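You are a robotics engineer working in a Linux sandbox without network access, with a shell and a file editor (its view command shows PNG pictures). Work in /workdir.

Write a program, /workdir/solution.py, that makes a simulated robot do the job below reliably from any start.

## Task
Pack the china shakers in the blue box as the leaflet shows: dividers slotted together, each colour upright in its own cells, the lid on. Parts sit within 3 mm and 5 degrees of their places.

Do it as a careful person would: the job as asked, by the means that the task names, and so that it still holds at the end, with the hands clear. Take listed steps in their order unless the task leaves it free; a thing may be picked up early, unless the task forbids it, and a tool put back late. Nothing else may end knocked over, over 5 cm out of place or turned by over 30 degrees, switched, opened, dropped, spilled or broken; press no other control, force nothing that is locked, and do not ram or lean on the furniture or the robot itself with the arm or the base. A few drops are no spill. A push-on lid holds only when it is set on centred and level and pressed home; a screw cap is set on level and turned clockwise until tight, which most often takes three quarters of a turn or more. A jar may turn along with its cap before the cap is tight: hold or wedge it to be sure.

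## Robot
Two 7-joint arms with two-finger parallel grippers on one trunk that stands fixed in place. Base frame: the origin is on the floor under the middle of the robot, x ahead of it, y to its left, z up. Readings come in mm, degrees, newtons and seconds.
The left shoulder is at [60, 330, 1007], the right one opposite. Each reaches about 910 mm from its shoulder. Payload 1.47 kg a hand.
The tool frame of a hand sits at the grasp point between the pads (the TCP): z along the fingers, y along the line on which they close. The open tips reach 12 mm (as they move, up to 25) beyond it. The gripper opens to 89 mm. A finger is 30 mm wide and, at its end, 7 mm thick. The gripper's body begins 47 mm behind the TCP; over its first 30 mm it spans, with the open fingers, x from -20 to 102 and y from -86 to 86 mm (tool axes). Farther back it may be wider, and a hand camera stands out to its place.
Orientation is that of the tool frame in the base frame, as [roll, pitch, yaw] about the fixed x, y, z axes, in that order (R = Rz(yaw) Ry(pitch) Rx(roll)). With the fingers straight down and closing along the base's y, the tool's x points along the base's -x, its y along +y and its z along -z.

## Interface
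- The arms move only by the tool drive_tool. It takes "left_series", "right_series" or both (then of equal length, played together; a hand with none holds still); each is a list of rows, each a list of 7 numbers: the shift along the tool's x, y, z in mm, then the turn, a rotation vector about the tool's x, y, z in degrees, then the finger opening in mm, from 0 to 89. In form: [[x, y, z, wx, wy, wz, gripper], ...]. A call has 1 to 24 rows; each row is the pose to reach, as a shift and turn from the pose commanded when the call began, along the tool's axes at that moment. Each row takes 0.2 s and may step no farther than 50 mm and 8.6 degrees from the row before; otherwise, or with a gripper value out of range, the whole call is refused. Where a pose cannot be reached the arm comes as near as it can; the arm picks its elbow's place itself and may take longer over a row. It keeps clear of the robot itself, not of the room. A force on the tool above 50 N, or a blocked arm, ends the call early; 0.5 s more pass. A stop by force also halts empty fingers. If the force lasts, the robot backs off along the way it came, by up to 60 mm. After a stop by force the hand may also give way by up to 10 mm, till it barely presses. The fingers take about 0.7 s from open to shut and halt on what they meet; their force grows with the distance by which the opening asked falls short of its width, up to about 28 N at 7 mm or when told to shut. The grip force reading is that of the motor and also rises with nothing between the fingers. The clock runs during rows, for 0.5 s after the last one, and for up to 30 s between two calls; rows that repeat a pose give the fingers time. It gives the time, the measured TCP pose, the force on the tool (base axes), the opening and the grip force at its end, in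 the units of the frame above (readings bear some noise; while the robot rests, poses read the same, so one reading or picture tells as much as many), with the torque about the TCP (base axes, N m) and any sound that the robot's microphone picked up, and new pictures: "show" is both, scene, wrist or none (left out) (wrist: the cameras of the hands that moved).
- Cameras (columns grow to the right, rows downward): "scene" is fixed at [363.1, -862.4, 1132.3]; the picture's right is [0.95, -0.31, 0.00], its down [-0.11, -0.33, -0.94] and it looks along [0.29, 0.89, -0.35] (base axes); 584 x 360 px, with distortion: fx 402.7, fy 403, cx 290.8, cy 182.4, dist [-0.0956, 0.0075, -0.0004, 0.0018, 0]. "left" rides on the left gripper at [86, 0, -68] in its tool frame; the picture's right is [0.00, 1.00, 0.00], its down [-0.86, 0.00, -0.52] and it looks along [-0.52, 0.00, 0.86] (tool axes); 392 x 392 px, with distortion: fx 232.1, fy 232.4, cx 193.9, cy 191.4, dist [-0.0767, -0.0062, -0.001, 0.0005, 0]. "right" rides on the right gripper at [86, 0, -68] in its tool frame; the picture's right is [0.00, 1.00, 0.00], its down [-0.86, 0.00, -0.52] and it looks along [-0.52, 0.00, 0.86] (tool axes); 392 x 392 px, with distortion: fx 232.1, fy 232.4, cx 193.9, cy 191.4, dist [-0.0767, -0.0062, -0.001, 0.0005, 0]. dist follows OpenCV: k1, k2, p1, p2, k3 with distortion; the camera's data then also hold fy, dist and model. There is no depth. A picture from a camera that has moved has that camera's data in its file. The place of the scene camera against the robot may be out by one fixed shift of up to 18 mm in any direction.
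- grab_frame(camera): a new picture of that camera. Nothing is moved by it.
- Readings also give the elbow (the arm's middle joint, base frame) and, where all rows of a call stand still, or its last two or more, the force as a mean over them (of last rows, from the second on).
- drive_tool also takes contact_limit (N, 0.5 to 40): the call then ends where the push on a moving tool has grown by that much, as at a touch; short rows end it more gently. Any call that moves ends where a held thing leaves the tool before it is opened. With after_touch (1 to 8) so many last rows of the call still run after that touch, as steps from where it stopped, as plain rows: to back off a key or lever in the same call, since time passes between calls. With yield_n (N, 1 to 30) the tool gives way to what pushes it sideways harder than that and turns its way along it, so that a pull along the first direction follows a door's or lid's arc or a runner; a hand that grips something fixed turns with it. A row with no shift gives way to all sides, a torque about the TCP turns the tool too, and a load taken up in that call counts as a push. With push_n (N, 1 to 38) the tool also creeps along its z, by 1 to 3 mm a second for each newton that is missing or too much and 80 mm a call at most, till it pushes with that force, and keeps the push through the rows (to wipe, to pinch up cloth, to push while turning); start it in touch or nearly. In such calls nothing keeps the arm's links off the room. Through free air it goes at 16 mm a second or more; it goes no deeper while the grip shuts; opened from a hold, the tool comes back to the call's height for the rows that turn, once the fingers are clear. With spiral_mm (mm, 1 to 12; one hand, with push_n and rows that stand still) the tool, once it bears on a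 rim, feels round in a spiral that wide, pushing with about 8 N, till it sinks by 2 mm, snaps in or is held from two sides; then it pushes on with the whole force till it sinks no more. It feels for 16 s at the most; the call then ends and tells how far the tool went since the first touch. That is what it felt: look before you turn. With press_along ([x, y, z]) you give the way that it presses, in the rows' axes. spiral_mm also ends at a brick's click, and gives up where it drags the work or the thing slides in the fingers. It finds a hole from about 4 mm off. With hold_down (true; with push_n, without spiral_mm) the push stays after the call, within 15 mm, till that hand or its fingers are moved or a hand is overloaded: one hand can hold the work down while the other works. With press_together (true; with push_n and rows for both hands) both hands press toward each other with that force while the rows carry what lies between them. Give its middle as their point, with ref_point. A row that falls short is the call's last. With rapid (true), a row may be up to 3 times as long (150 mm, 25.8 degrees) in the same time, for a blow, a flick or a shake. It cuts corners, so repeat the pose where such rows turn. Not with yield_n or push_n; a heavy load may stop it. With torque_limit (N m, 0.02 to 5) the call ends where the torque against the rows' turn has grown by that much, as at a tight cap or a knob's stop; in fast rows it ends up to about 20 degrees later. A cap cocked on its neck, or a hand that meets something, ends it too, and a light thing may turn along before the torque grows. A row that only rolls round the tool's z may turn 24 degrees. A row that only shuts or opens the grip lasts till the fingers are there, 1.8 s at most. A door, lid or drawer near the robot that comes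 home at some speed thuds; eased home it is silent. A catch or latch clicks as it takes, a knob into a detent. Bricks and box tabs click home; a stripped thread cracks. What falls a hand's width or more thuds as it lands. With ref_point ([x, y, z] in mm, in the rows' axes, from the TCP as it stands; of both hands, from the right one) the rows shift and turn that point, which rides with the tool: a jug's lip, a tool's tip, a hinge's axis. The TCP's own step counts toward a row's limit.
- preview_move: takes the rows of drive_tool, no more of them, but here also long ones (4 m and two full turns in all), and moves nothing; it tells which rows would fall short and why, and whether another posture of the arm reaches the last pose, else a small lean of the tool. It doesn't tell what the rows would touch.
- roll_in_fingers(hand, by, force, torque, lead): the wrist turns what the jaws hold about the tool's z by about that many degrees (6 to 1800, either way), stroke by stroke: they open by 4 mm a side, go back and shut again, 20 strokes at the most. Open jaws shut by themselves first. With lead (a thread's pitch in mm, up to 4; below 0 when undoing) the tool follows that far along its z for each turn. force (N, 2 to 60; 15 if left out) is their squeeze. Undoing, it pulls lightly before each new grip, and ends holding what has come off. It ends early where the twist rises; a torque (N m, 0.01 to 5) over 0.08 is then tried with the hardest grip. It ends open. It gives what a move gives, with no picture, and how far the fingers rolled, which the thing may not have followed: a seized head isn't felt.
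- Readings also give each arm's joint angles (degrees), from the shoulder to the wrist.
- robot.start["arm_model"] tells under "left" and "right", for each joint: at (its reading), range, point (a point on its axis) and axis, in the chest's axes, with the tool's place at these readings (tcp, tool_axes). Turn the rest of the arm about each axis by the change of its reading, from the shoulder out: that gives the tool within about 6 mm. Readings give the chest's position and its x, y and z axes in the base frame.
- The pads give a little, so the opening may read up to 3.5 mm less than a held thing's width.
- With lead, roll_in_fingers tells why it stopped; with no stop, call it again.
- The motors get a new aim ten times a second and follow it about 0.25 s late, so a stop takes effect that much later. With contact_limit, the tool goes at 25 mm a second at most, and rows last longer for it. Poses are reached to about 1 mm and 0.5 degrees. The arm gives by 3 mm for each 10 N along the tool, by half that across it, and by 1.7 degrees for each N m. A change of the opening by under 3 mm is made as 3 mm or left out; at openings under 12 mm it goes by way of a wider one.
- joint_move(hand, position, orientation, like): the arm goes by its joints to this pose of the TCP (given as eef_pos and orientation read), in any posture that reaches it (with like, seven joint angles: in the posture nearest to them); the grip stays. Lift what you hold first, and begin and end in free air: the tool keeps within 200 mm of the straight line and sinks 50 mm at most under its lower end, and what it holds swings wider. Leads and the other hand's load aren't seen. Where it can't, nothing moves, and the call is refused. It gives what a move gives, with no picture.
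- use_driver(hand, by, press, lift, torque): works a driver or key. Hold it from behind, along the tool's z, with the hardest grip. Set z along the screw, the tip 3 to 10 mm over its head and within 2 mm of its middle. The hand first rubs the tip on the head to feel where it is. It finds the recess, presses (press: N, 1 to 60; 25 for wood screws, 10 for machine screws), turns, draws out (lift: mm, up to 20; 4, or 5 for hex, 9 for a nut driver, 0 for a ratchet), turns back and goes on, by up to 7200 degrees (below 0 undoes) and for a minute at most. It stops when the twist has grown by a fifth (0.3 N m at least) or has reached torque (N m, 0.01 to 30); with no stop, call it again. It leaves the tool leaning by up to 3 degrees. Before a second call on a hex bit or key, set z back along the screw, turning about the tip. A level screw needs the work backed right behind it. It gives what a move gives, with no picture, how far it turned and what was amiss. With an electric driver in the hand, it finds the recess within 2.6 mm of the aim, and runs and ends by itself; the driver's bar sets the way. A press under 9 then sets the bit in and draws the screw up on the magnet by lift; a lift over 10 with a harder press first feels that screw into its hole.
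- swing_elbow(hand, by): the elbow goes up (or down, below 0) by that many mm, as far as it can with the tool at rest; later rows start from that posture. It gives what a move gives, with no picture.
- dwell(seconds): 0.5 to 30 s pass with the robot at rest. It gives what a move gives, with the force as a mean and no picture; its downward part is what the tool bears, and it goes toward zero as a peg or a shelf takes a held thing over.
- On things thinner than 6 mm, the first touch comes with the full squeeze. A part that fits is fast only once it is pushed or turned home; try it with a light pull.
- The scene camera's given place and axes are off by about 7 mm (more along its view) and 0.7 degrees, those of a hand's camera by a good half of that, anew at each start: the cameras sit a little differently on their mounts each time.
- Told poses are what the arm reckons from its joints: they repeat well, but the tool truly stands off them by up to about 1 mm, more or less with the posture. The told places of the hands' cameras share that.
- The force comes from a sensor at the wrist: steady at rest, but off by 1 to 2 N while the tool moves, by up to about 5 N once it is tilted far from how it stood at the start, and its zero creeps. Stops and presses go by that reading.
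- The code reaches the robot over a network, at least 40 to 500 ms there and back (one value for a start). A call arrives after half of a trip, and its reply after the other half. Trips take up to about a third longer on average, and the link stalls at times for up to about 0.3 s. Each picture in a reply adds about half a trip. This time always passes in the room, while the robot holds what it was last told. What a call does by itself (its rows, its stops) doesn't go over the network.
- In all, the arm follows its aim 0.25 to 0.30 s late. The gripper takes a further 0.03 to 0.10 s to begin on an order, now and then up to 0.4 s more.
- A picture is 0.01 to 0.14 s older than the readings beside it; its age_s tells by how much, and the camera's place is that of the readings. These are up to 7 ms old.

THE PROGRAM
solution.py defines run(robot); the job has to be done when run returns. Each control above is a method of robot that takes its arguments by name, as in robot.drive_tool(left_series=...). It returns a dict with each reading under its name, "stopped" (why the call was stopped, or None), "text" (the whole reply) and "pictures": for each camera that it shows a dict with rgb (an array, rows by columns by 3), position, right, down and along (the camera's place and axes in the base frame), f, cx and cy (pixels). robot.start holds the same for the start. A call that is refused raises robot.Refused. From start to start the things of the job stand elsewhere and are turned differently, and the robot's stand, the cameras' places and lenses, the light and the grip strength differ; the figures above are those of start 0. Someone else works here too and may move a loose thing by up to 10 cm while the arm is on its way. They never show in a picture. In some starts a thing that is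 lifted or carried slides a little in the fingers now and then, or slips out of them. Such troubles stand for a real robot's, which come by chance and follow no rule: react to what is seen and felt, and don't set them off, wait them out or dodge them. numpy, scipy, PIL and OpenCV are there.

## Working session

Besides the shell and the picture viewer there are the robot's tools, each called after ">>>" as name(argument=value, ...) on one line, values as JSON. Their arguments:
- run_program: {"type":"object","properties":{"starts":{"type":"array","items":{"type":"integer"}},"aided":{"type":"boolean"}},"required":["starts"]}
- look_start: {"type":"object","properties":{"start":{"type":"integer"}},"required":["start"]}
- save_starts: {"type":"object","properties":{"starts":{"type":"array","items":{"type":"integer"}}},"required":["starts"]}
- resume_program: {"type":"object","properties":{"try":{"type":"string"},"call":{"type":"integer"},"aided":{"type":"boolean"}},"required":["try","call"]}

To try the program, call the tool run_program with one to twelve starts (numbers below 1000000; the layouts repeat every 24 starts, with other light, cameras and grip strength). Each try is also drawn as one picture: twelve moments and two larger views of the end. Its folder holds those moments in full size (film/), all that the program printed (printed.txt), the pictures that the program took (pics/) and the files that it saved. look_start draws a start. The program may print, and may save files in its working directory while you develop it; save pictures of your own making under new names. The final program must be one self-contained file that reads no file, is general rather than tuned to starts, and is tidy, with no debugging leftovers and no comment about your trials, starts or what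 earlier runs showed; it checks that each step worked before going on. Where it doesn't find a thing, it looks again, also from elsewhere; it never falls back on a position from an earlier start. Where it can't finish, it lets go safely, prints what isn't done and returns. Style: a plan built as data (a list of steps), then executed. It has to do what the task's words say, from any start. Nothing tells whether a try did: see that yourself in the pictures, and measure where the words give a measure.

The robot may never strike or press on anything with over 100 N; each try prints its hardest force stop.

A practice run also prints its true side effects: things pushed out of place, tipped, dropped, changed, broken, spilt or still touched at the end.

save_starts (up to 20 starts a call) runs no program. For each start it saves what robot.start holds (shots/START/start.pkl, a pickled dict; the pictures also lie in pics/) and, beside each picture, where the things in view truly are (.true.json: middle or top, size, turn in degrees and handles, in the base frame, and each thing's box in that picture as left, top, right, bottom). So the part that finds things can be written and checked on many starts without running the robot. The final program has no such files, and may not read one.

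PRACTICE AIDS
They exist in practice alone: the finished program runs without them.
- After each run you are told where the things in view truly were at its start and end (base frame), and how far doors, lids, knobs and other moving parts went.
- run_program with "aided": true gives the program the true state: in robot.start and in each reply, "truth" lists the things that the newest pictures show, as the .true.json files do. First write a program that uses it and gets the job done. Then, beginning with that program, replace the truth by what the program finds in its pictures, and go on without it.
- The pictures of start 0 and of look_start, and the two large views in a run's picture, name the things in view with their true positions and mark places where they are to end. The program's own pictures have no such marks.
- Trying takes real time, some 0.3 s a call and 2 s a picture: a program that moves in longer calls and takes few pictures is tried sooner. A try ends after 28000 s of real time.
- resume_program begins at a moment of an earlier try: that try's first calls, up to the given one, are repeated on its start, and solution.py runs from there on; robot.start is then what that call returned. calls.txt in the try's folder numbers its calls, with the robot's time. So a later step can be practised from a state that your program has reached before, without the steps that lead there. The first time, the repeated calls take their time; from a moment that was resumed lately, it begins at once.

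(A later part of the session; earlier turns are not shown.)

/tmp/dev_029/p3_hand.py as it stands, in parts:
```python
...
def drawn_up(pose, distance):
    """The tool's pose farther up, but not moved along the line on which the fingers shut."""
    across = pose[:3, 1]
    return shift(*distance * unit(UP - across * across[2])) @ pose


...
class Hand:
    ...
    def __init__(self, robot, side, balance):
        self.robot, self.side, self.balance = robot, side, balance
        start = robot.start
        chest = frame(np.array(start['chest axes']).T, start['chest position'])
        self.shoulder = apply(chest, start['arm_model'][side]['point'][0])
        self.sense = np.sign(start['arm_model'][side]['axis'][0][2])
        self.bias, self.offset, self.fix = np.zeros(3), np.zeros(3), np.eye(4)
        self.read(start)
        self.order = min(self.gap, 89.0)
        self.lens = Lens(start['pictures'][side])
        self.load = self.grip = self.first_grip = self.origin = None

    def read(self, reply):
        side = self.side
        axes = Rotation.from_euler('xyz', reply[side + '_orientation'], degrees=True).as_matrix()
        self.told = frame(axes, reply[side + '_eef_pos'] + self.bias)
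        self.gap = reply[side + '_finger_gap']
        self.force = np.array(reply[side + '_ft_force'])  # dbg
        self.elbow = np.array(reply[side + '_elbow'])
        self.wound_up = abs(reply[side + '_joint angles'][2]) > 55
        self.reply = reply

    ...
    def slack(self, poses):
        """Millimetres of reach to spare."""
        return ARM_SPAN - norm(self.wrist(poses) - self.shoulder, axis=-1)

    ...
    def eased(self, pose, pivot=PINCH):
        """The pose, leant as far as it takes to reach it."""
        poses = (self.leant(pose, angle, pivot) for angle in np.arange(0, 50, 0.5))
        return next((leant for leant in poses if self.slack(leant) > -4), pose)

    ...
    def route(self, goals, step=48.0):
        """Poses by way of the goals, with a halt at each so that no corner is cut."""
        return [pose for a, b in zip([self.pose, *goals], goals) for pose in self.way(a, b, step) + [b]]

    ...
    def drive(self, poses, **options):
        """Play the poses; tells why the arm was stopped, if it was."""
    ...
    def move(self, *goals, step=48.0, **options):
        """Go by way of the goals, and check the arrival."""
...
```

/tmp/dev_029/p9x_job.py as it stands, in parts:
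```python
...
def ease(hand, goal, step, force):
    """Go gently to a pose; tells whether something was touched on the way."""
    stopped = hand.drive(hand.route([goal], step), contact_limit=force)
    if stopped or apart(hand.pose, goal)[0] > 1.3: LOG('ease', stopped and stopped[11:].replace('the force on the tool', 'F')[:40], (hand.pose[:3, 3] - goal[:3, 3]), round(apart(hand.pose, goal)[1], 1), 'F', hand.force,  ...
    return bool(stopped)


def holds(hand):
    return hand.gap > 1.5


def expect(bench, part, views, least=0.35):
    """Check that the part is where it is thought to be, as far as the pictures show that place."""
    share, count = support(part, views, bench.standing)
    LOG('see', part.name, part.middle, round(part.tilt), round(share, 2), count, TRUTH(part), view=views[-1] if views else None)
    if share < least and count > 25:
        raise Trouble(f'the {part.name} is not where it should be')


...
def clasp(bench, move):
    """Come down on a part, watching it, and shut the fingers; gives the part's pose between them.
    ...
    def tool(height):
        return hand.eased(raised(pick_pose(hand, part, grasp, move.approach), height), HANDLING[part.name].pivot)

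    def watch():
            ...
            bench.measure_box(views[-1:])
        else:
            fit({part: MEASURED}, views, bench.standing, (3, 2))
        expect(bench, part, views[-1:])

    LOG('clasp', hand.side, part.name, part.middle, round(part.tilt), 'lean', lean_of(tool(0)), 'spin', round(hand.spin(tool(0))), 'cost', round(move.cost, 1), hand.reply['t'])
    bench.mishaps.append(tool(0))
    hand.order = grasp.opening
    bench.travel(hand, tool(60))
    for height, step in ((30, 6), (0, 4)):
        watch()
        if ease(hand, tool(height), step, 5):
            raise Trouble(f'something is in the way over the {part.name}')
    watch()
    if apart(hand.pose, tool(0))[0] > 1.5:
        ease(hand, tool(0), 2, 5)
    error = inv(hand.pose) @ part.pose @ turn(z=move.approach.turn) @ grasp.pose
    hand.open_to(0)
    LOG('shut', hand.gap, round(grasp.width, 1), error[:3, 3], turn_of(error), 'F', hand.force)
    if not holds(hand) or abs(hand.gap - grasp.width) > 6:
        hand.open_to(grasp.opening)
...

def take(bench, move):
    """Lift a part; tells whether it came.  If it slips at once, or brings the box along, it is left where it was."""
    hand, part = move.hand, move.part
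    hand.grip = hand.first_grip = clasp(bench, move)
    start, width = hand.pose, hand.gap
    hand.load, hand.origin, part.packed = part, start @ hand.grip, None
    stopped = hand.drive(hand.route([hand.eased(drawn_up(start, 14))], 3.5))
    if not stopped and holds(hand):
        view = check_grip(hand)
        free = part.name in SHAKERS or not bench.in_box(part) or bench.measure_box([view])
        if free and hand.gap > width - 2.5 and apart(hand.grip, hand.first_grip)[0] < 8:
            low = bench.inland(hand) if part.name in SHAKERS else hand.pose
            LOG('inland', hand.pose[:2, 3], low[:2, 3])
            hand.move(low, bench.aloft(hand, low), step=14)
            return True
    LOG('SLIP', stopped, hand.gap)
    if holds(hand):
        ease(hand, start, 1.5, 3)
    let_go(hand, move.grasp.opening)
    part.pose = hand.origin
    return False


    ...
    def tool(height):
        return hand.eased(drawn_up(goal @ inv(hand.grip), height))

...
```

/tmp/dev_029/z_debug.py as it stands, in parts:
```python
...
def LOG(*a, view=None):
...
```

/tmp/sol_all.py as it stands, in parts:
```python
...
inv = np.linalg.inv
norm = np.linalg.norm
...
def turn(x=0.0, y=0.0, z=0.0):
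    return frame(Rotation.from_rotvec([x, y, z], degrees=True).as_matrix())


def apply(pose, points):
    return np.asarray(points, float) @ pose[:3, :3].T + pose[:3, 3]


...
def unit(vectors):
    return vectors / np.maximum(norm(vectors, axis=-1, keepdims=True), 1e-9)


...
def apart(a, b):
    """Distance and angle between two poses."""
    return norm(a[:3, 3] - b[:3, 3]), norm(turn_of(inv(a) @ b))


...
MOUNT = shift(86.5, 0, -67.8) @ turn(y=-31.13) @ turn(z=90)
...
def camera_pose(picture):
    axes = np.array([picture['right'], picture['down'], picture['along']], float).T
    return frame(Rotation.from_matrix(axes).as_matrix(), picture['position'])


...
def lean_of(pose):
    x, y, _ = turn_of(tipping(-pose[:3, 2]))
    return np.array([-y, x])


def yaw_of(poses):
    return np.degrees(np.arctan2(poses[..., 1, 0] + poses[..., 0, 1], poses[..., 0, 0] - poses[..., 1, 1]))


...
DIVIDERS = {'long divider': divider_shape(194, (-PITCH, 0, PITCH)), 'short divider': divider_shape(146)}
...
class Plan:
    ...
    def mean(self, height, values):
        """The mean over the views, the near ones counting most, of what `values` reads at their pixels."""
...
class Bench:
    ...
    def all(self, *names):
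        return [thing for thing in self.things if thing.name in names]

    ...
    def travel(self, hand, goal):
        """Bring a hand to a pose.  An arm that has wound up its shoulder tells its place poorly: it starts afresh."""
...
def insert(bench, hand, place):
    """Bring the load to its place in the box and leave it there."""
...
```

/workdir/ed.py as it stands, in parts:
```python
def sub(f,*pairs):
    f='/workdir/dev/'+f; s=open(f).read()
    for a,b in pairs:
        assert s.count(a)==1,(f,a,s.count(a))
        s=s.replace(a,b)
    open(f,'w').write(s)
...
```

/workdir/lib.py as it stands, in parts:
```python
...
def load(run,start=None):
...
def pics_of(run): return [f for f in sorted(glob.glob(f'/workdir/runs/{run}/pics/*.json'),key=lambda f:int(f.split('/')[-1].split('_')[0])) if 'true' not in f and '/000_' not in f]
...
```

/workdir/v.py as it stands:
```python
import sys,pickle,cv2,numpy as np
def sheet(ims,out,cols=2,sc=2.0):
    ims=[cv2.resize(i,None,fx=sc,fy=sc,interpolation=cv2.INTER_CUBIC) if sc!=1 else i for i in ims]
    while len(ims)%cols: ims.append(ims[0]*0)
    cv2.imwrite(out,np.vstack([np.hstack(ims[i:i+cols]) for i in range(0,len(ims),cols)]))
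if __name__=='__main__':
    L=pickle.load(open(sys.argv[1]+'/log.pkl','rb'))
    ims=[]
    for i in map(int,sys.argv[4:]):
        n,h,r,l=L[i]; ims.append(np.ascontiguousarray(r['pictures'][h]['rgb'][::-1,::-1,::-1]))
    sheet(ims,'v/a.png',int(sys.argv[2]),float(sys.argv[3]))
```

>>> resume_program(try="030_start156", call=524, aided=true)

```text
start 156: the program ran to its end; ended at 1221 s after 5 calls; force stops 0; side effects: sh short2 is still touched; picture: runs/034_start156/film.png
truly, at the start (base frame, mm): blue shaker box middle [632.0, 154.0, 763.0], turned -77.0 degrees; long divider middle [765.0, -170.0, 768.0], turned -90.0 degrees; long divider middle [798.0, -170.0, 768.0], turned -90.0 degrees; short divider middle [554.0, 439.0, 768.0], turned -85.0 degrees; short divider middle [584.0, 441.0, 768.0], turned -85.0 degrees; short divider middle [614.0, 444.0, 768.0], turned -85.0 degrees; red china shaker middle [862.0, -149.0, 771.0], turned 94.0 degrees; red china shaker middle [569.0, -98.0, 779.0], turned -15.0 degrees; yellow china shaker middle [707.0, -227.0, 779.0], turned 4.0 degrees; yellow china shaker middle [644.0, -137.0, 779.0], turned -90.0 degrees; blue china shaker middle [530.0, -209.0, 775.0], turned -28.0 degrees; blue china shaker middle [642.0, 8.0, 755.0], turned -167.0 degrees; green china shaker middle [557.0, 38.0, 756.0], turned -169.0 degrees; green china shaker middle [869.0, -243.0, 771.0], turned 14.0 degrees; white china shaker middle [769.0, 21.0, 757.0], turned -158.0 degrees; white china shaker middle [644.0, -203.0, 779.0], turned -90.0 degrees
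truly, at the end (base frame, mm): blue shaker box middle [699.0, 89.0, 763.0], turned -102.0 degrees; long divider middle [724.0, 84.0, 764.0], turned -102.0 degrees; long divider middle [675.0, 94.0, 764.0], turned -102.0 degrees; short divider middle [709.0, 137.0, 764.0], turned 168.0 degrees; short divider middle [699.0, 89.0, 764.0], turned 168.0 degrees; short divider middle [610.0, 444.0, 789.0], turned -85.0 degrees; red china shaker middle [862.0, -149.0, 771.0], turned 94.0 degrees; red china shaker middle [567.0, -98.0, 779.0], turned -15.0 degrees; yellow china shaker middle [706.0, -227.0, 779.0], turned 4.0 degrees; yellow china shaker middle [579.0, -199.0, 779.0], turned -92.0 degrees; blue china shaker middle [699.0, 559.0, 779.0], turned -57.0 degrees; blue china shaker middle [779.0, 258.0, 771.0], turned 60.0 degrees; green china shaker middle [677.0, 259.0, 771.0], turned 64.0 degrees; green china shaker middle [869.0, -243.0, 771.0], turned 14.0 degrees; white china shaker middle [635.0, 617.0, 771.0], turned 54.0 degrees; white china shaker middle [642.0, -203.0, 779.0], turned -90.0 degrees
turn [609.6 442.4 784.5] [175.6  -0.5  94.9] F [0.3, 0.3, 0.5] T [-0.05, 0.05, -0.01] gap 13.9 None
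shut [610.1 442.4 785. ] [175.5  -0.5  94.9] F [0.4, 0.2, 0.6] T [-0.03, 0.09, 0.0] gap 2.9 None
lift [610.2 442.2 791.4] [175.5  -0.5  94.9] F [0.3, 0.2, 0.6] T [-0.03, 0.07, 0.0] gap 2.9 None
lift [609.3 442.5 798.5] [175.5  -0.5  94.9] F [0.2, 0.6, 0.7] T [-0.08, 0.03, -0.02] gap 2.9 None
lift [607.8 441.7 805.5] [175.6  -0.5  94.9] F [0.2, 0.3, 0.4] T [-0.05, 0.04, -0.01] gap 2.9 None
```

```bash
cd /workdir; cp /tmp/final_029.py solution.py
```

```text
(no output)
```

```bash
cd /workdir; cmp solution.py /tmp/final_029.py && echo restored; for d in runs/027_start*; do echo "== $d"; grep -A7 "^clasp.*long divider" $d/dbg.txt | grep "^clasp\|^shut\| grip " | cut -c1-170; done | head -90
```

```text
restored
== runs/027_start100
clasp right long divider [748.1 -195. 767.9] 0 lean [-0.8 8.] spin 84 cost 15.7 195.2
shut 2.7 3 [0.1 0.1 0.8] [-0.3 -0.3 -0.2] F [-0.2 0.3 0.7]
#10 grip long divider [-0.2 -0. 0.4] [-0. -0.2 0.] 0.75 true[-0.9 0.3 0.2] t0 y-0.5
clasp right long divider [780.9 -192.2 767.5] 0 lean [3.1 8.7] spin 85 cost 22.3 266.9
shut 3.2 3 [-0. 2.7 -0.5] [4. -0.6 0.3] F [1.7 -0.4 0.4]
#21 grip long divider [-0.1 -0. -0.9] [0. 0.3 -0.1] 0.69 true[-1.6 -0.3 0.5] t4 y-0.5
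== runs/027_start101
clasp right long divider [758.2 -226.3 768.4] 0 lean [0.2 8.] spin 80 cost 17.0 180.1
shut 2.8 3 [-0.1 0.1 -0.] [0.1 -0.3 -0.1] F [0.3 0.2 0.5]
#10 grip long divider [-0.2 -0.1 -0.1] [-0. 0.1 0.] 0.65 true[-0.3 -2.2 -0.8] t0 y-0.5
clasp right long divider [791.2 -227.1 767.6] 0 lean [6.1 8.9] spin 81 cost 22.8 247.2
shut 2.8 3 [1.2 3.7 0.5] [5.6 -1. 0.7] F [2. 0.1 0.]
#21 grip long divider [-0.4 -0.1 0.2] [-0. -0. 0.] 0.6 true[-0.8 -1.3 0.3] t5 y-0.4
== runs/027_start103
clasp right long divider [765.8 -219.9 767.8] 0 lean [-0. 8.] spin 81 cost 17.6 242.1
shut 3.2 3 [0.7 0.5 0.6] [-0.3 -0.1 -0.1] F [-0.2 0.1 0.2]
#22 grip long divider [-0.5 -0.3 0.5] [-0.1 -0.5 0.1] 0.75 true[-1. 0.3 -0.2] t0 y-0.1
clasp right long divider [798.7 -220.1 767.9] 0 lean [7.8 9.2] spin 82 cost 25.1 309.2
shut 3.5 3 [0.3 5.6 0.7] [7.7 -1.3 1.5] F [-2. -0.9 0.9]
#33 grip long divider [0.1 -0.3 0.4] [-0.1 -0.1 0.1] 0.61 true[-1.3 0.1 0.4] t8 y-0.1
== runs/027_start104
clasp right long divider [747.9 -244.5 768.2] 0 lean [-0. -0.] spin 71 cost 15.5 448.9
shut 2.9 3 [0. -0.2 -0.6] [-0.1 -0. -0.3] F [0.1 0.7 0.2]
#28 grip long divider [-1.1 -0. 2.5] [-0. 0.2 -0.] 0.75 true[0.6 0.6 0.7] t0 y-0.1
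clasp right long divider [780.1 -251.3 767.7] 0 lean [3.2 15.7] spin 72 cost 18.4 514.8
shut 3.2 3 [0.2 -0.1 -0.5] [-0.1 0.1 0.1] F [0.1 0.3 0.3]
#39 grip long divider [-0. -0. 0.6] [-0. -0.2 0.1] 0.56 true[1.1 0.4 0.7] t0 y0.5
== runs/027_start105
clasp right long divider [758.2 -242.9 767.7] 0 lean [-0. 0.] spin 78 cost 16.0 413.8
shut 2.7 3 [0.2 0.4 -0.5] [0.4 -0.1 0.2] F [1.2 0.3 0.2]
#43 grip long divider [0. -0.4 -0.] [-0.1 -0.2 0.3] 0.58 true[-0.7 -2.6 -1.1] t0 y0.5
clasp right long divider [791. -244.8 768.1] 0 lean [4.5 8.4] spin -100 cost 22.2 475.8
shut 3.3 3 [-0.4 -2.9 -0.5] [-4. 0.6 0.8] F [1. 0.3 0.]
#54 grip long divider [0.1 0.2 2.1] [0.1 -0.1 0.3] 0.48 true[0. -0. 1.8] t4 y0.1
== runs/027_start106
clasp right long divider [765.1 -221.4 766.5] 0 lean [0. 8.] spin -98 cost 18.0 287.7
shut 2.9 3 [-0.3 -0.5 -0.3] [-0.2 -0.1 0.] F [0.7 -0.1 0.5]
#24 grip long divider [-0.1 0.2 0.9] [0.1 -0.3 0.1] 0.75 true[1.4 1.3 0.8] t0 y0.2
clasp right long divider [798. -221.2 766.7] 0 lean [5.9 8.8] spin -97 cost 25.0 350.0
shut 3.2 3 [0.2 -3.2 -0.3] [-5.7 1. 1.] F [2.9 0.4 0.4]
#37 grip long divider [-0.7 0.1 0.6] [0.1 -1. 0.1] 0.7 true[0.4 2.1 0.8] t6 y0.4
== runs/027_start107
clasp right long divider [765.1 -169.6 767.7] 0 lean [1.9 8.5] spin 77 cost 18.8 573.5
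shut 2.9 3 [0.3 1.8 0.3] [2.4 -0.8 0.2] F [0.4 0. 0.3]
#56 grip long divider [-0.2 0.1 0.3] [0. -0.1 0.] 0.63 true[-0.4 -0.7 0.1] t3 y-0.3
clasp right long divider [798. -169.3 768.4] 0 lean [7.8 9.6] spin -101 cost 26.7 639.9
shut 3.6 3 [-0.2 -5. 0.4] [-8. 1.7 0.7] F [2.7 0.1 0.5]
#71 grip long divider [-1.2 0. 0.] [-0. 0.2 -0.1] 0.78 true[0.3 -0.4 -0.5] t8 y0.4
== runs/027_start109
clasp right long divider [753. -197.2 768.6] 0 lean [0.1 8.] spin 78 cost 15.7 147.1
shut 2.8 3 [0.4 0.3 -0.2] [0.1 0. 0.] F [0.8 -0.6 -0.2]
#4 grip long divider [-0.7 -0.1 1.5] [-0. -0.4 0.] 0.65 true[-1.2 -1. 0.5] t0 y-0.3
clasp right long divider [785.9 -197.2 768.] 0 lean [5.9 9.1] spin 79 cost 22.6 207.5
shut 3.1 3 [0.9 3.7 -0.] [5.8 -1.6 1.1] F [1.9 0. 0.]
#15 grip long divider [-0.1 -0. 0.5] [-0. -0.1 0.1] 0.67 true[-1.8 -0.2 0.1] t6 y-0.3
== runs/027_start111
clasp right long divider [762.6 -133. 766.9] 0 lean [0.3 16.] spin 73 cost 20.4 411.8
shut 2.9 3 [0.3 0.3 -0.3] [0.1 -0.3 -0.1] F [-0.1 0.3 -0.3]
#42 grip long divider [-0.2 0.1 0.3] [-0. -0.1 0.1] 0.7 true[1.1 0.3 0.3] t0 y0.5
clasp right long divider [795.5 -133.7 768.2] 0 lean [7.8 18.1] spin 75 cost 28.0 476.1
shut 3.6 3 [1.6 4.9 0.6] [7.2 -2.3 2.2] F [1.2 -1.1 0.]
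#53 grip long divider [-0. 0.2 -0.] [0. 0. 0.1] 0.65 true[-0. 0.4 0.3] t7 y0.3
== runs/027_start84
clasp right long divider [765.8 -169.5 767.6] 0 lean [0.1 16.] spin 77 cost 19.9 780.7
shut 2.7 3 [0.1 0.2 -0.4] [-0.1 0. -0.2] F [0.2 -0.5 -0.6]
#70 grip long divider [-0.1 0.1 0.2] [0. -0.1 -0.] 0.61 true[-0.7 -0.7 -0.1] t0 y0.3
clasp right long divider [798.5 -169.9 768.1] 0 lean [7.8 9.8] spin 78 cost 26.7 855.3
shut 3.7 3 [0.9 4.9 0.3] [7.4 -2.2 1.1] F [2. -0.5 -0.2]
#81 grip long divider [-0.2 0.2 -0.6] [0. 0.2 0.1] 0.72 true[-1.2 -0.1 0.1] t8 y0.4
== runs/027_start97
clasp right long divider [763.6 -220.1 768.] 0 lean [-0. 8.] spin 81 cost 16.8 251.1
shut 2.8 3 [0.7 -0.3 -1.1] [0.2 -0.2 -0.3] F [-0.3 0.2 -0.1]
#23 grip long divider [-0.7 -0.2 0.8] [-0.1 -0.2 0.] 0.63 true[1.6 0.4 -0.7] t0 y0.3
clasp right long divider [796.2 -220.4 768.8] 0 lean [5.9 8.9] spin 82 cost 24.4 314.9
shut 3.2 3 [0.7 3.8 0.2] [5.9 -1. 0.9] F [1.2 0.4 -0.6]
#36 grip long divider [-0.4 -0.2 0.8] [-0.1 -0.3 -0.] 0.61 true[2.3 -0.1 0.4] t5 y0.0
== runs/027_start98
clasp left long divider [774.5 331.1 768.2] 0 lean [5.7 -5.6] spin -44 cost 15.7 218.7
shut 2.7 3 [0.7 0.6 -0.5] [-0.1 -0.3 0.2] F [-0.1 -0.1 0.1]
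#17 grip long divider [0.3 0. 0.3] [-0. -0.2 0.1] 0.69 true[-0.3 -0.3 -0.2] t0 y0.1
clasp left long divider [751.1 307.8 768.9] 0 lean [0. -0.] spin -43 cost 16.8 283.5
shut 2.7 3 [0.8 0.2 0.2] [-0.2 -0.1 -0.1] F [-0.2 -0.2 0.1]
#28 grip long divider [0.3 0. 0.1] [0. -0.1 0.1] 0.83 true[-0.6 -0.1 -1.] t0 y0.4
```

```bash
cd /workdir; cat > /tmp/a2.py <<'E'
import sys; sys.path.insert(0,'/workdir')
from lib import *
for run in sys.argv[1:]:
    P=pics_of(run)
    G=[c for c in (l.split() for l in open(f'runs/{run}/calls.txt')) if c[3]=='grab_frame']
    for c,p in zip(G,P):
        d=json.load(open(p)); T=camera_pose(d)@inv(MOUNT)
        if T[0,3]>770 and T[2,3]<790 and abs(lean_of(T)[0])>4 and abs(lean_of(T)[0])<10: print(run,c[0],c[1],p.split('/')[-1],T[:3,3].round(),round(float(yaw_of(T))),lean_of(T).round(1))
E
python3 /tmp/a2.py 030_start145 030_start151 030_start150 030_start154 030_start155 030_start156 | head -30
cat > solution.py <<'E'
import numpy as np
def run(robot):
    def rep(tag,r):
        print(tag, np.round(r['right_eef_pos'],1), np.round(r['right_orientation'],1), 'F',r['right_ft_force'],'T',r['right_wrist_torque'],'gap',r['right_finger_gap'],r['stopped'])
    def d(rows,**k): return robot.drive_tool(right_series=[[float(x) for x in r] for r in rows],**k)
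    rep('open',robot.dwell(seconds=0.5))
    rep('shut',d([[0,0,0,0,0,0,0]]))
    for n in range(7):
        rep('lift',d([[0,0,-3.0,0,0,0,0]]*2))
E
```

```text
030_start145 166 359.9 198_right.json [ 794. -217.  786.] 91 [5.9 8.9]
030_start151 187 441.4 220_right.json [ 794. -217.  787.] 91 [8.  9.1]
030_start150 189 428.5 225_right.json [ 793. -217.  788.] 90 [8.1 9.2]
030_start154 159 356.2 189_right.json [ 794. -215.  788.] 90 [7.9 8.5]
030_start155 293 738.1 335_right.json [ 793. -181.  789.] -89 [ 8. 10.]
```

>>> resume_program(try="030_start154", call=159, aided=true)

```text
start 154: the program ran to its end; ended at 366 s after 9 calls; force stops 0; side effects: sh long1 is still touched; picture: runs/035_start154/film.png
truly, at the start (base frame, mm): blue shaker box middle [704.0, 62.0, 763.0], turned -65.0 degrees; long divider middle [765.0, -220.0, 768.0], turned -90.0 degrees; long divider middle [798.0, -220.0, 768.0], turned -90.0 degrees; short divider middle [564.0, 349.0, 768.0], turned -86.0 degrees; short divider middle [594.0, 351.0, 768.0], turned -86.0 degrees; short divider middle [624.0, 354.0, 768.0], turned -86.0 degrees; red china shaker middle [644.0, -319.0, 779.0], turned -90.0 degrees; red china shaker middle [532.0, -84.0, 775.0], turned -154.0 degrees; yellow china shaker middle [862.0, -194.0, 771.0], turned -44.0 degrees; yellow china shaker middle [870.0, -272.0, 771.0], turned -46.0 degrees; blue china shaker middle [580.0, -253.0, 779.0], turned -90.0 degrees; blue china shaker middle [708.0, -121.0, 779.0], turned -90.0 degrees; green china shaker middle [644.0, -147.0, 779.0], turned -59.0 degrees; green china shaker middle [708.0, -319.0, 779.0], turned -90.0 degrees; white china shaker middle [530.0, -194.0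, 775.0], turned -119.0 degrees; white china shaker middle [650.0, -217.0, 779.0], turned 102.0 degrees
truly, at the end (base frame, mm): blue shaker box middle [641.0, 47.0, 763.0], turned -77.0 degrees; long divider middle [666.0, 52.0, 764.0], turned -77.0 degrees; long divider middle [793.0, -222.0, 789.0], turned -91.0 degrees; short divider middle [564.0, 349.0, 768.0], turned -86.0 degrees; short divider middle [594.0, 351.0, 768.0], turned -86.0 degrees; short divider middle [624.0, 354.0, 768.0], turned -86.0 degrees; red china shaker middle [643.0, -319.0, 779.0], turned -90.0 degrees; red china shaker middle [680.0, 539.0, 771.0], turned -137.0 degrees; yellow china shaker middle [862.0, -194.0, 771.0], turned -44.0 degrees; yellow china shaker middle [870.0, -272.0, 771.0], turned -46.0 degrees; blue china shaker middle [580.0, -252.0, 779.0], turned -90.0 degrees; blue china shaker middle [708.0, -121.0, 779.0], turned -90.0 degrees; green china shaker middle [644.0, -147.0, 779.0], turned -59.0 degrees; green china shaker middle [707.0, -319.0, 779.0], turned -90.0 degrees; white china shaker middle [580.0, -121.0, 779.0], turned -107.0 degrees; white china shaker middle [650.0, -217.0, 779.0], turned 102.0 degrees
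open [ 793.4 -216.1  787.6] [172.1  -8.4  90.6] F [-0.2, 0.2, 0.2] T [-0.04, -0.03, 0.0] gap 13.9 None
shut [ 792.6 -216.6  788.2] [172.9  -8.4  90.7] F [2.6, -0.2, 0.6] T [-0.09, 0.47, 0.13] gap 3.5 None
lift [ 790.9 -216.6  788.8] [173.   -8.3  90.6] F [-1.9, -0.5, -2.1] T [-0.03, 0.4, 0.09] gap 3.5 None
lift [ 791.9 -216.6  792.7] [172.5  -8.3  90.7] F [-0.5, 0.9, -2.6] T [-0.12, 0.24, 0.04] gap 3.2 None
lift [ 791.5 -217.3  795.6] [172.3  -8.3  90.6] F [0.2, 0.7, -3.0] T [-0.07, 0.15, 0.02] gap 3.2 None
lift [ 792.1 -217.9  799.5] [172.1  -8.4  90.6] F [-0.4, 0.1, -0.3] T [-0.02, -0.06, 0.0] gap 2.9 None
lift [ 791.2 -218.1  802.5] [172.1  -8.4  90.6] F [-0.4, 0.3, 0.1] T [-0.05, -0.06, -0.01] gap 2.9 None
lift [ 790.4 -218.9  805.2] [172.1  -8.4  90.6] F [-0.1, 0.2, -0.2] T [-0.02, -0.01, 0.0] gap 2.9 None
lift [ 790.2 -218.8  808.5] [172.1  -8.4  90.6] F [-0.3, 0.0, 0.3] T [-0.02, -0.04, -0.01] gap 2.9 None
```

```bash
cd /workdir; cp /tmp/final_029.py solution.py
```

```text
(no output)
```

```bash
cd /workdir; cat ed.py; python3 - <<'E'
from ed import sub
sub('p3_hand.py',
("""        self.force = np.array(reply[side + '_ft_force'])  # dbg
""","""        self.force = np.array(reply[side + '_ft_force'])
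"""),
("""        self.load = self.grip = self.first_grip = self.origin = None
""","""        self.load = self.grip = self.first_grip = self.origin = self.tare = None
"""))
sub('p9x_job.py',
("""def expect(bench, part, views, least=0.35):""",
'''def burdened(hand):
    """Whether the hand bears more than any one part weighs."""
    return hand.tare - hand.force[2] > 2


def expect(bench, part, views, least=0.35):'''),
("""    bench.travel(hand, tool(60))
    for height, step in ((30, 6), (0, 4)):
        watch()
""","""    bench.travel(hand, tool(60))
    for height, step in ((30, 6), (0, 4)):
        watch()
        hand.tare = hand.force[2]
"""),
('''def take(bench, move):
    """Lift a part; tells whether it came.  If it slips at once, or brings the box along, it is left where it was."""
    hand, part = move.hand, move.part
    hand.grip = hand.first_grip = clasp(bench, move)
    start, width = hand.pose, hand.gap
    hand.load, hand.origin, part.packed = part, start @ hand.grip, None
    stopped = hand.drive(hand.route([hand.eased(drawn_up(start, 14))], 3.5))
    if not stopped and holds(hand):
''','''def straighten(move):
    """A divider that the fingers have tipped may jam in its clips: tip it back, if the arm has reach to spare."""
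    hand = move.hand
    upright = move.part.pose @ turn(z=move.approach.turn) @ inv(hand.grip)
    if apart(hand.pose, upright)[1] > 3 and hand.slack(upright) > 12:
        ease(hand, upright, 2, 5)
        LOG('straightened', lean_of(hand.pose), hand.force)


def take(bench, move):
    """Lift a part; tells whether it came.  If it slips at once, or brings anything along, it is left where it was."""
    hand, part = move.hand, move.part
    hand.grip = hand.first_grip = clasp(bench, move)
    if part.name in DIVIDERS:
        straighten(move)
    start, width = hand.pose, hand.gap
    hand.load, hand.origin, part.packed = part, start @ hand.grip, None
    for height in (14, 20):
        stopped = hand.drive(hand.route([hand.eased(drawn_up(start, height))], 3.5))
        LOG('weight', part.name, height, round(hand.tare - hand.force[2], 1))
        if stopped or not burdened(hand):
            break
    if not stopped and holds(hand) and not burdened(hand):
'''))
E
sh build.sh; diff dev/p9x_job.py /tmp/dev_029/p9x_job.py | wc -l
python3 - <<'E'
import cv2,numpy as np
from v import sheet
ims=[]
for s in (145,146,148,149,150,151,152,153,154,155,157):
    f=cv2.imread(f'/workdir/runs/030_start{s}/film.png'); print(f.shape,end=' ')
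import glob
print(glob.glob('/workdir/runs/030_start145/film/*'))
E
```

```text
def sub(f,*pairs):
    f='/workdir/dev/'+f; s=open(f).read()
    for a,b in pairs:
        assert s.count(a)==1,(f,a,s.count(a))
        s=s.replace(a,b)
    open(f,'w').write(s)
def cut(f,a,b,new):
    f='/workdir/dev/'+f; s=open(f).read(); assert s.count(a)==1,(a,s.count(a))
    i=s.index(a); j=s.index(b,i+1) if b else len(s)
    open(f,'w').write(s[:i]+new+s[j:])
2353 solution.py
35
(1000, 1280, 3) (1000, 1280, 3) (1000, 1280, 3) (1000, 1280, 3) (1000, 1280, 3) (1000, 1280, 3) (1000, 1280, 3) (1000, 1280, 3) (1000, 1280, 3) (1000, 1280, 3) (1000, 1280, 3) ['/workdir/runs/030_start145/film/07_677s.png', '/workdir/runs/030_start145/film/04_222s.png', '/workdir/runs/030_start145/film/06_488s.png', '/workdir/runs/030_start145/film/03_156s.png', '/workdir/runs/030_start145/film/01_35s.png', '/workdir/runs/030_start145/film/02_85s.png', '/workdir/runs/030_start145/film/00_0s.png', '/workdir/runs/030_start145/film/09_1029s.png', '/workdir/runs/030_start145/film/11_1361s.png', '/workdir/runs/030_start145/film/08_880s.png', '/workdir/runs/030_start145/film/10_1203s.png', '/workdir/runs/030_start145/film/05_311s.png']
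```

```bash
cd /workdir; cat > /tmp/ends.py <<'E'
import sys; sys.path.insert(0,'/workdir')
from lib import *
ims=[]
for run in sys.argv[1:]:
    P=pics_of(run)
    # last three pictures: the lid; the box with all shakers is seen before the lid is fetched
    z=[(camera_pose(json.load(open(p)))@inv(MOUNT)) for p in P]
    lidxy=np.mean([apply(camera_pose(json.load(open(p))),300*unit(np.array([0,-.2,1]))) for p in P[-3:]],axis=0)
    k=next(k for k in range(len(P)-8,0,-1) if all(z[j][2,3]>885 and norm((apply(camera_pose(json.load(open(P[j]))),250*unit(np.array([0,-.2,1])))-lidxy)[:2])<30 for j in (k,k-1)))
    for p in (P[k-1],P[-2]):
        a=cv2.imread(p.replace('.json','.png'))[20:270,60:330].copy(); cv2.putText(a,run.split('start')[1],(3,18),0,.6,(0,255,255),2); ims.append(a)
sheet(ims,'v/a.png',6,1)
E
python3 /tmp/ends.py $(for s in 145 146 148 149 150 151 152 153 154 155 157; do echo 030_start$s; done)
```

```text
(no output)
```

View /workdir/v/a.png

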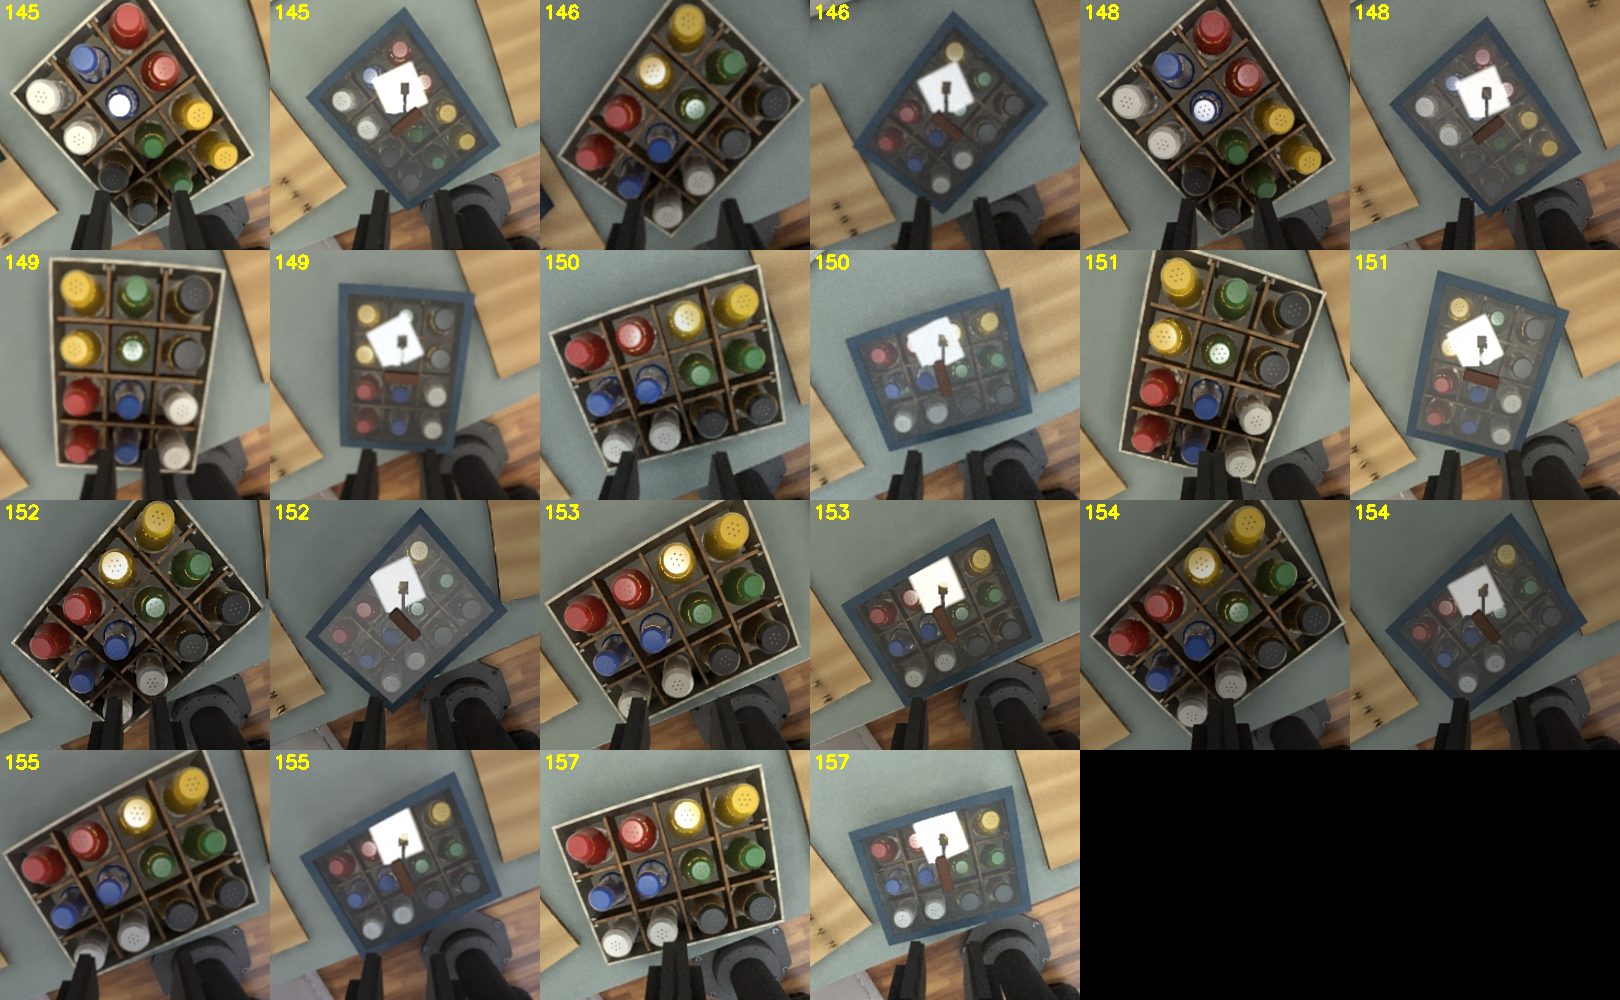

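>>> run_program(starts=[156,108,132,147,158,159], aided=true)

```text
start 156: the program ran to its end; ended at 1960 s after 913 calls; force stops 0; side effects: none; picture: runs/036_start156/film.png
truly, at the start (base frame, mm): blue shaker box middle [632.0, 154.0, 763.0], turned -77.0 degrees; long divider middle [765.0, -170.0, 768.0], turned -90.0 degrees; long divider middle [798.0, -170.0, 768.0], turned -90.0 degrees; short divider middle [554.0, 439.0, 768.0], turned -85.0 degrees; short divider middle [584.0, 441.0, 768.0], turned -85.0 degrees; short divider middle [614.0, 444.0, 768.0], turned -85.0 degrees; red china shaker middle [862.0, -149.0, 771.0], turned 94.0 degrees; red china shaker middle [569.0, -98.0, 779.0], turned -15.0 degrees; yellow china shaker middle [707.0, -227.0, 779.0], turned 4.0 degrees; yellow china shaker middle [644.0, -137.0, 779.0], turned -90.0 degrees; blue china shaker middle [530.0, -209.0, 775.0], turned -28.0 degrees; blue china shaker middle [642.0, 8.0, 755.0], turned -167.0 degrees; green china shaker middle [557.0, 38.0, 756.0], turned -169.0 degrees; green china shaker middle [869.0, -243.0, 771.0], turned 14.0 degrees; white china shaker middle [769.0, 21.0, 757.0], turned -158.0 degrees; white china shaker middle [644.0, -203.0, 779.0], turned -90.0 degrees
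truly, at the end (base frame, mm): blue shaker box middle [619.0, 89.0, 763.0], turned -90.0 degrees; long divider middle [644.0, 89.0, 764.0], turned -90.0 degrees; long divider middle [594.0, 89.0, 764.0], turned -90.0 degrees; short divider middle [619.0, 139.0, 764.0], turned -180.0 degrees; short divider middle [619.0, 89.0, 764.0], turned -180.0 degrees; short divider middle [619.0, 39.0, 764.0], turned -180.0 degrees; red china shaker middle [668.0, 162.0, 775.0], turned 94.0 degrees; red china shaker middle [668.0, 113.0, 775.0], turned 0.0 degrees; yellow china shaker middle [667.0, 64.0, 775.0], turned 19.0 degrees; yellow china shaker middle [669.0, 16.0, 775.0], turned -30.0 degrees; blue china shaker middle [618.0, 163.0, 775.0], turned -146.0 degrees; blue china shaker middle [620.0, 114.0, 775.0], turned 60.0 degrees; green china shaker middle [620.0, 63.0, 775.0], turned 163.0 degrees; green china shaker middle [621.0, 15.0, 775.0], turned 0.0 degrees; white china shaker middle [569.0, 113.0, 775.0], turned 97.0 degrees; white china shaker middle [570.0, 162.0, 775.0], turned -89.0 degrees
Setback: the lid does not go into its place.
The box is packed and closed.

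start 108: the program ran to its end; ended at 4325 s after 1576 calls; force stops 0; side effects: none; picture: runs/036_start108/film.png
truly, at the start (base frame, mm): blue shaker box middle [632.0, 154.0, 763.0], turned -77.0 degrees; long divider middle [765.0, -170.0, 768.0], turned -90.0 degrees; long divider middle [798.0, -170.0, 768.0], turned -90.0 degrees; short divider middle [554.0, 439.0, 768.0], turned -85.0 degrees; short divider middle [584.0, 441.0, 768.0], turned -85.0 degrees; short divider middle [614.0, 444.0, 768.0], turned -85.0 degrees; red china shaker middle [862.0, -149.0, 771.0], turned 94.0 degrees; red china shaker middle [569.0, -98.0, 779.0], turned -15.0 degrees; yellow china shaker middle [707.0, -227.0, 779.0], turned 4.0 degrees; yellow china shaker middle [644.0, -137.0, 779.0], turned -90.0 degrees; blue china shaker middle [530.0, -209.0, 775.0], turned -28.0 degrees; blue china shaker middle [642.0, 8.0, 755.0], turned -167.0 degrees; green china shaker middle [557.0, 38.0, 756.0], turned -169.0 degrees; green china shaker middle [869.0, -243.0, 771.0], turned 14.0 degrees; white china shaker middle [769.0, 21.0, 757.0], turned -158.0 degrees; white china shaker middle [644.0, -203.0, 779.0], turned -90.0 degrees
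truly, at the end (base frame, mm): blue shaker box middle [618.0, 94.0, 763.0], turned -92.0 degrees; long divider middle [740.0, -170.0, 757.0], turned -90.0 degrees; long divider middle [594.0, 96.0, 764.0], turned -92.0 degrees; short divider middle [621.0, 147.0, 764.0], turned -176.0 degrees; short divider middle [619.0, 98.0, 784.0], turned 179.0 degrees; short divider middle [643.0, 73.0, 764.0], turned 87.0 degrees; red china shaker middle [862.0, -149.0, 771.0], turned 94.0 degrees; red china shaker middle [565.0, -97.0, 779.0], turned -15.0 degrees; yellow china shaker middle [703.0, -226.0, 779.0], turned 4.0 degrees; yellow china shaker middle [640.0, -136.0, 779.0], turned -90.0 degrees; blue china shaker middle [675.0, -79.0, 779.0], turned -12.0 degrees; blue china shaker middle [693.0, 562.0, 779.0], turned 45.0 degrees; green china shaker middle [703.0, 270.0, 771.0], turned 150.0 degrees; green china shaker middle [869.0, -243.0, 771.0], turned 14.0 degrees; white china shaker middle [815.0, 35.0, 771.0], turned 73.0 degrees; white china shaker middle [640.0, -202.0, 779.0], turned -90.0 degrees
Setback: the long divider does not go into its place.
Setback: no long divider is to be seen.
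Setback: no long divider is to be seen.
Setback: the short divider does not go into its place.
Setback: the short divider does not go into its place.
Setback: the short divider is wedged in the box.
Setback: the short divider does not go into its place.
Setback: no short divider is to be seen.
Setback: the short divider does not go into its place.
Setback: the short divider does not go into its place.
Not done: short divider, short divider, red, red, yellow, yellow, blue, blue, green, green, white, white, black, black, lid

start 132: the program ran to its end; ended at 1794 s after 804 calls; force stops 0; side effects: none; picture: runs/036_start132/film.png
truly, at the start (base frame, mm): blue shaker box middle [632.0, 154.0, 763.0], turned -77.0 degrees; long divider middle [765.0, -170.0, 768.0], turned -90.0 degrees; long divider middle [798.0, -170.0, 768.0], turned -90.0 degrees; short divider middle [554.0, 439.0, 768.0], turned -85.0 degrees; short divider middle [584.0, 442.0, 768.0], turned -85.0 degrees; short divider middle [614.0, 444.0, 768.0], turned -85.0 degrees; red china shaker middle [862.0, -148.0, 771.0], turned 94.0 degrees; red china shaker middle [569.0, -98.0, 779.0], turned -15.0 degrees; yellow china shaker middle [707.0, -227.0, 779.0], turned 4.0 degrees; yellow china shaker middle [644.0, -137.0, 779.0], turned -90.0 degrees; blue china shaker middle [530.0, -209.0, 775.0], turned -28.0 degrees; blue china shaker middle [642.0, 8.0, 755.0], turned -167.0 degrees; green china shaker middle [557.0, 38.0, 756.0], turned -169.0 degrees; green china shaker middle [869.0, -243.0, 771.0], turned 14.0 degrees; white china shaker middle [769.0, 21.0, 757.0], turned -158.0 degrees; white china shaker middle [644.0, -203.0, 779.0], turned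 -90.0 degrees
truly, at the end (base frame, mm): blue shaker box middle [623.0, 89.0, 763.0], turned -89.0 degrees; long divider middle [648.0, 89.0, 764.0], turned -89.0 degrees; long divider middle [598.0, 88.0, 764.0], turned -89.0 degrees; short divider middle [622.0, 138.0, 764.0], turned -179.0 degrees; short divider middle [623.0, 89.0, 764.0], turned -179.0 degrees; short divider middle [624.0, 40.0, 764.0], turned -179.0 degrees; red china shaker middle [671.0, 164.0, 775.0], turned 155.0 degrees; red china shaker middle [672.0, 114.0, 775.0], turned 1.0 degrees; yellow china shaker middle [672.0, 66.0, 775.0], turned 21.0 degrees; yellow china shaker middle [673.0, 15.0, 775.0], turned -28.0 degrees; blue china shaker middle [622.0, 114.0, 775.0], turned 35.0 degrees; blue china shaker middle [621.0, 163.0, 775.0], turned -43.0 degrees; green china shaker middle [624.0, 64.0, 775.0], turned 133.0 degrees; green china shaker middle [625.0, 16.0, 775.0], turned 106.0 degrees; white china shaker middle [573.0, 111.0, 775.0], turned 71.0 degrees; white china shaker middle [573.0, 162.0, 775.0], turned -89.0 degrees
Setback: no white is to be seen.
The box is packed and closed.

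start 147: the program ran to its end; ended at 1219 s after 620 calls; force stops 0; side effects: none; picture: runs/036_start147/film.png
truly, at the start (base frame, mm): blue shaker box middle [647.0, 79.0, 763.0], turned 92.0 degrees; long divider middle [743.0, -229.0, 768.0], turned -94.0 degrees; long divider middle [776.0, -231.0, 768.0], turned -94.0 degrees; short divider middle [560.0, 390.0, 768.0], turned -90.0 degrees; short divider middle [590.0, 390.0, 768.0], turned -90.0 degrees; short divider middle [620.0, 390.0, 768.0], turned -90.0 degrees; red china shaker middle [875.0, -305.0, 771.0], turned 172.0 degrees; red china shaker middle [546.0, -109.0, 779.0], turned 109.0 degrees; yellow china shaker middle [684.0, -258.0, 779.0], turned -94.0 degrees; yellow china shaker middle [625.0, -187.0, 779.0], turned -94.0 degrees; blue china shaker middle [538.0, -237.0, 779.0], turned -104.0 degrees; blue china shaker middle [717.0, -73.0, 775.0], turned -65.0 degrees; green china shaker middle [612.0, -98.0, 779.0], turned -9.0 degrees; green china shaker middle [679.0, -323.0, 779.0], turned -94.0 degrees; white china shaker middle [561.0, -182.0, 779.0], turned -94.0 degrees; white china shaker middle [596.0, -295.0, 779.0], turned -133.0 degrees
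truly, at the end (base frame, mm): blue shaker box middle [650.0, 79.0, 763.0], turned 92.0 degrees; long divider middle [676.0, 79.0, 764.0], turned -88.0 degrees; long divider middle [626.0, 78.0, 764.0], turned -88.0 degrees; short divider middle [649.0, 128.0, 764.0], turned -178.0 degrees; short divider middle [651.0, 79.0, 764.0], turned -178.0 degrees; short divider middle [652.0, 29.0, 764.0], turned -178.0 degrees; red china shaker middle [698.0, 153.0, 775.0], turned -157.0 degrees; red china shaker middle [698.0, 105.0, 775.0], turned 155.0 degrees; yellow china shaker middle [700.0, 55.0, 775.0], turned -78.0 degrees; yellow china shaker middle [701.0, 6.0, 775.0], turned -62.0 degrees; blue china shaker middle [649.0, 103.0, 775.0], turned -102.0 degrees; blue china shaker middle [648.0, 152.0, 775.0], turned -166.0 degrees; green china shaker middle [652.0, 5.0, 775.0], turned -38.0 degrees; green china shaker middle [651.0, 53.0, 775.0], turned -92.0 degrees; white china shaker middle [602.0, 102.0, 775.0], turned -62.0 degrees; white china shaker middle [600.0, 151.0, 775.0], turned -116.0 degrees
The box is packed and closed.

start 158: the program ran to its end; ended at 1394 s after 669 calls; force stops 0; side effects: none; picture: runs/036_start158/film.png
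truly, at the start (base frame, mm): blue shaker box middle [597.0, 114.0, 763.0], turned 105.0 degrees; long divider middle [765.0, -220.0, 768.0], turned -90.0 degrees; long divider middle [798.0, -220.0, 768.0], turned -90.0 degrees; short divider middle [547.0, 386.0, 768.0], turned -90.0 degrees; short divider middle [577.0, 387.0, 768.0], turned -90.0 degrees; short divider middle [607.0, 387.0, 768.0], turned -90.0 degrees; red china shaker middle [848.0, -162.0, 771.0], turned 62.0 degrees; red china shaker middle [562.0, -104.0, 779.0], turned -180.0 degrees; yellow china shaker middle [708.0, -253.0, 779.0], turned -90.0 degrees; yellow china shaker middle [652.0, -210.0, 779.0], turned -10.0 degrees; blue china shaker middle [580.0, -253.0, 779.0], turned -90.0 degrees; blue china shaker middle [730.0, -39.0, 755.0], turned -1.0 degrees; green china shaker middle [639.0, -17.0, 756.0], turned -9.0 degrees; green china shaker middle [851.0, -240.0, 771.0], turned 1.0 degrees; white china shaker middle [580.0, -187.0, 779.0], turned -90.0 degrees; white china shaker middle [719.0, -330.0, 779.0], turned -56.0 degrees
truly, at the end (base frame, mm): blue shaker box middle [598.0, 114.0, 763.0], turned 105.0 degrees; long divider middle [622.0, 120.0, 764.0], turned -75.0 degrees; long divider middle [574.0, 107.0, 764.0], turned -75.0 degrees; short divider middle [585.0, 161.0, 764.0], turned -165.0 degrees; short divider middle [598.0, 113.0, 764.0], turned -165.0 degrees; short divider middle [611.0, 66.0, 764.0], turned -165.0 degrees; red china shaker middle [626.0, 198.0, 775.0], turned 77.0 degrees; red china shaker middle [638.0, 150.0, 775.0], turned -150.0 degrees; yellow china shaker middle [650.0, 103.0, 775.0], turned -90.0 degrees; yellow china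 shaker middle [664.0, 55.0, 775.0], turned 35.0 degrees; blue china shaker middle [592.0, 137.0, 775.0], turned -75.0 degrees; blue china shaker middle [579.0, 185.0, 775.0], turned 170.0 degrees; green china shaker middle [605.0, 90.0, 775.0], turned -111.0 degrees; green china shaker middle [618.0, 41.0, 775.0], turned 1.0 degrees; white china shaker middle [544.0, 125.0, 775.0], turned -90.0 degrees; white china shaker middle [532.0, 172.0, 775.0], turned -26.0 degrees
The box is packed and closed.

start 159: the program ran to its end; ended at 1274 s after 658 calls; force stops 0; side effects: none; picture: runs/036_start159/film.png
truly, at the start (base frame, mm): blue shaker box middle [678.0, 191.0, 763.0], turned 69.0 degrees; long divider middle [763.0, -132.0, 768.0], turned -91.0 degrees; long divider middle [796.0, -133.0, 768.0], turned -91.0 degrees; short divider middle [569.0, 520.0, 768.0], turned -101.0 degrees; short divider middle [599.0, 514.0, 768.0], turned -101.0 degrees; short divider middle [628.0, 509.0, 768.0], turned -101.0 degrees; red china shaker middle [854.0, -58.0, 771.0], turned 12.0 degrees; red china shaker middle [549.0, 23.0, 775.0], turned -179.0 degrees; yellow china shaker middle [705.0, -164.0, 779.0], turned -91.0 degrees; yellow china shaker middle [858.0, -116.0, 771.0], turned -93.0 degrees; blue china shaker middle [554.0, -146.0, 779.0], turned -127.0 degrees; blue china shaker middle [685.0, 23.0, 775.0], turned 57.0 degrees; green china shaker middle [649.0, -49.0, 779.0], turned 165.0 degrees; green china shaker middle [689.0, -242.0, 779.0], turned 56.0 degrees; white china shaker middle [557.0, -77.0, 779.0], turned 8.0 degrees; white china shaker middle [641.0, -163.0, 779.0], turned -91.0 degrees
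truly, at the end (base frame, mm): blue shaker box middle [635.0, 159.0, 763.0], turned 68.0 degrees; long divider middle [659.0, 151.0, 764.0], turned -112.0 degrees; long divider middle [612.0, 169.0, 764.0], turned -112.0 degrees; short divider middle [654.0, 206.0, 764.0], turned 158.0 degrees; short divider middle [635.0, 160.0, 764.0], turned 158.0 degrees; short divider middle [617.0, 114.0, 764.0], turned 158.0 degrees; red china shaker middle [690.0, 163.0, 775.0], turned 65.0 degrees; red china shaker middle [708.0, 210.0, 775.0], turned -71.0 degrees; yellow china shaker middle [671.0, 117.0, 775.0], turned -68.0 degrees; yellow china shaker middle [654.0, 73.0, 775.0], turned -56.0 degrees; blue china shaker middle [662.0, 227.0, 775.0], turned -103.0 degrees; blue china shaker middle [644.0, 182.0, 775.0], turned 7.0 degrees; green china shaker middle [608.0, 91.0, 775.0], turned -156.0 degrees; green china shaker middle [625.0, 137.0, 775.0], turned 34.0 degrees; white china shaker middle [599.0, 200.0, 775.0], turned 30.0 degrees; white china shaker middle [617.0, 246.0, 775.0], turned -68.0 degrees
The box is packed and closed.
```

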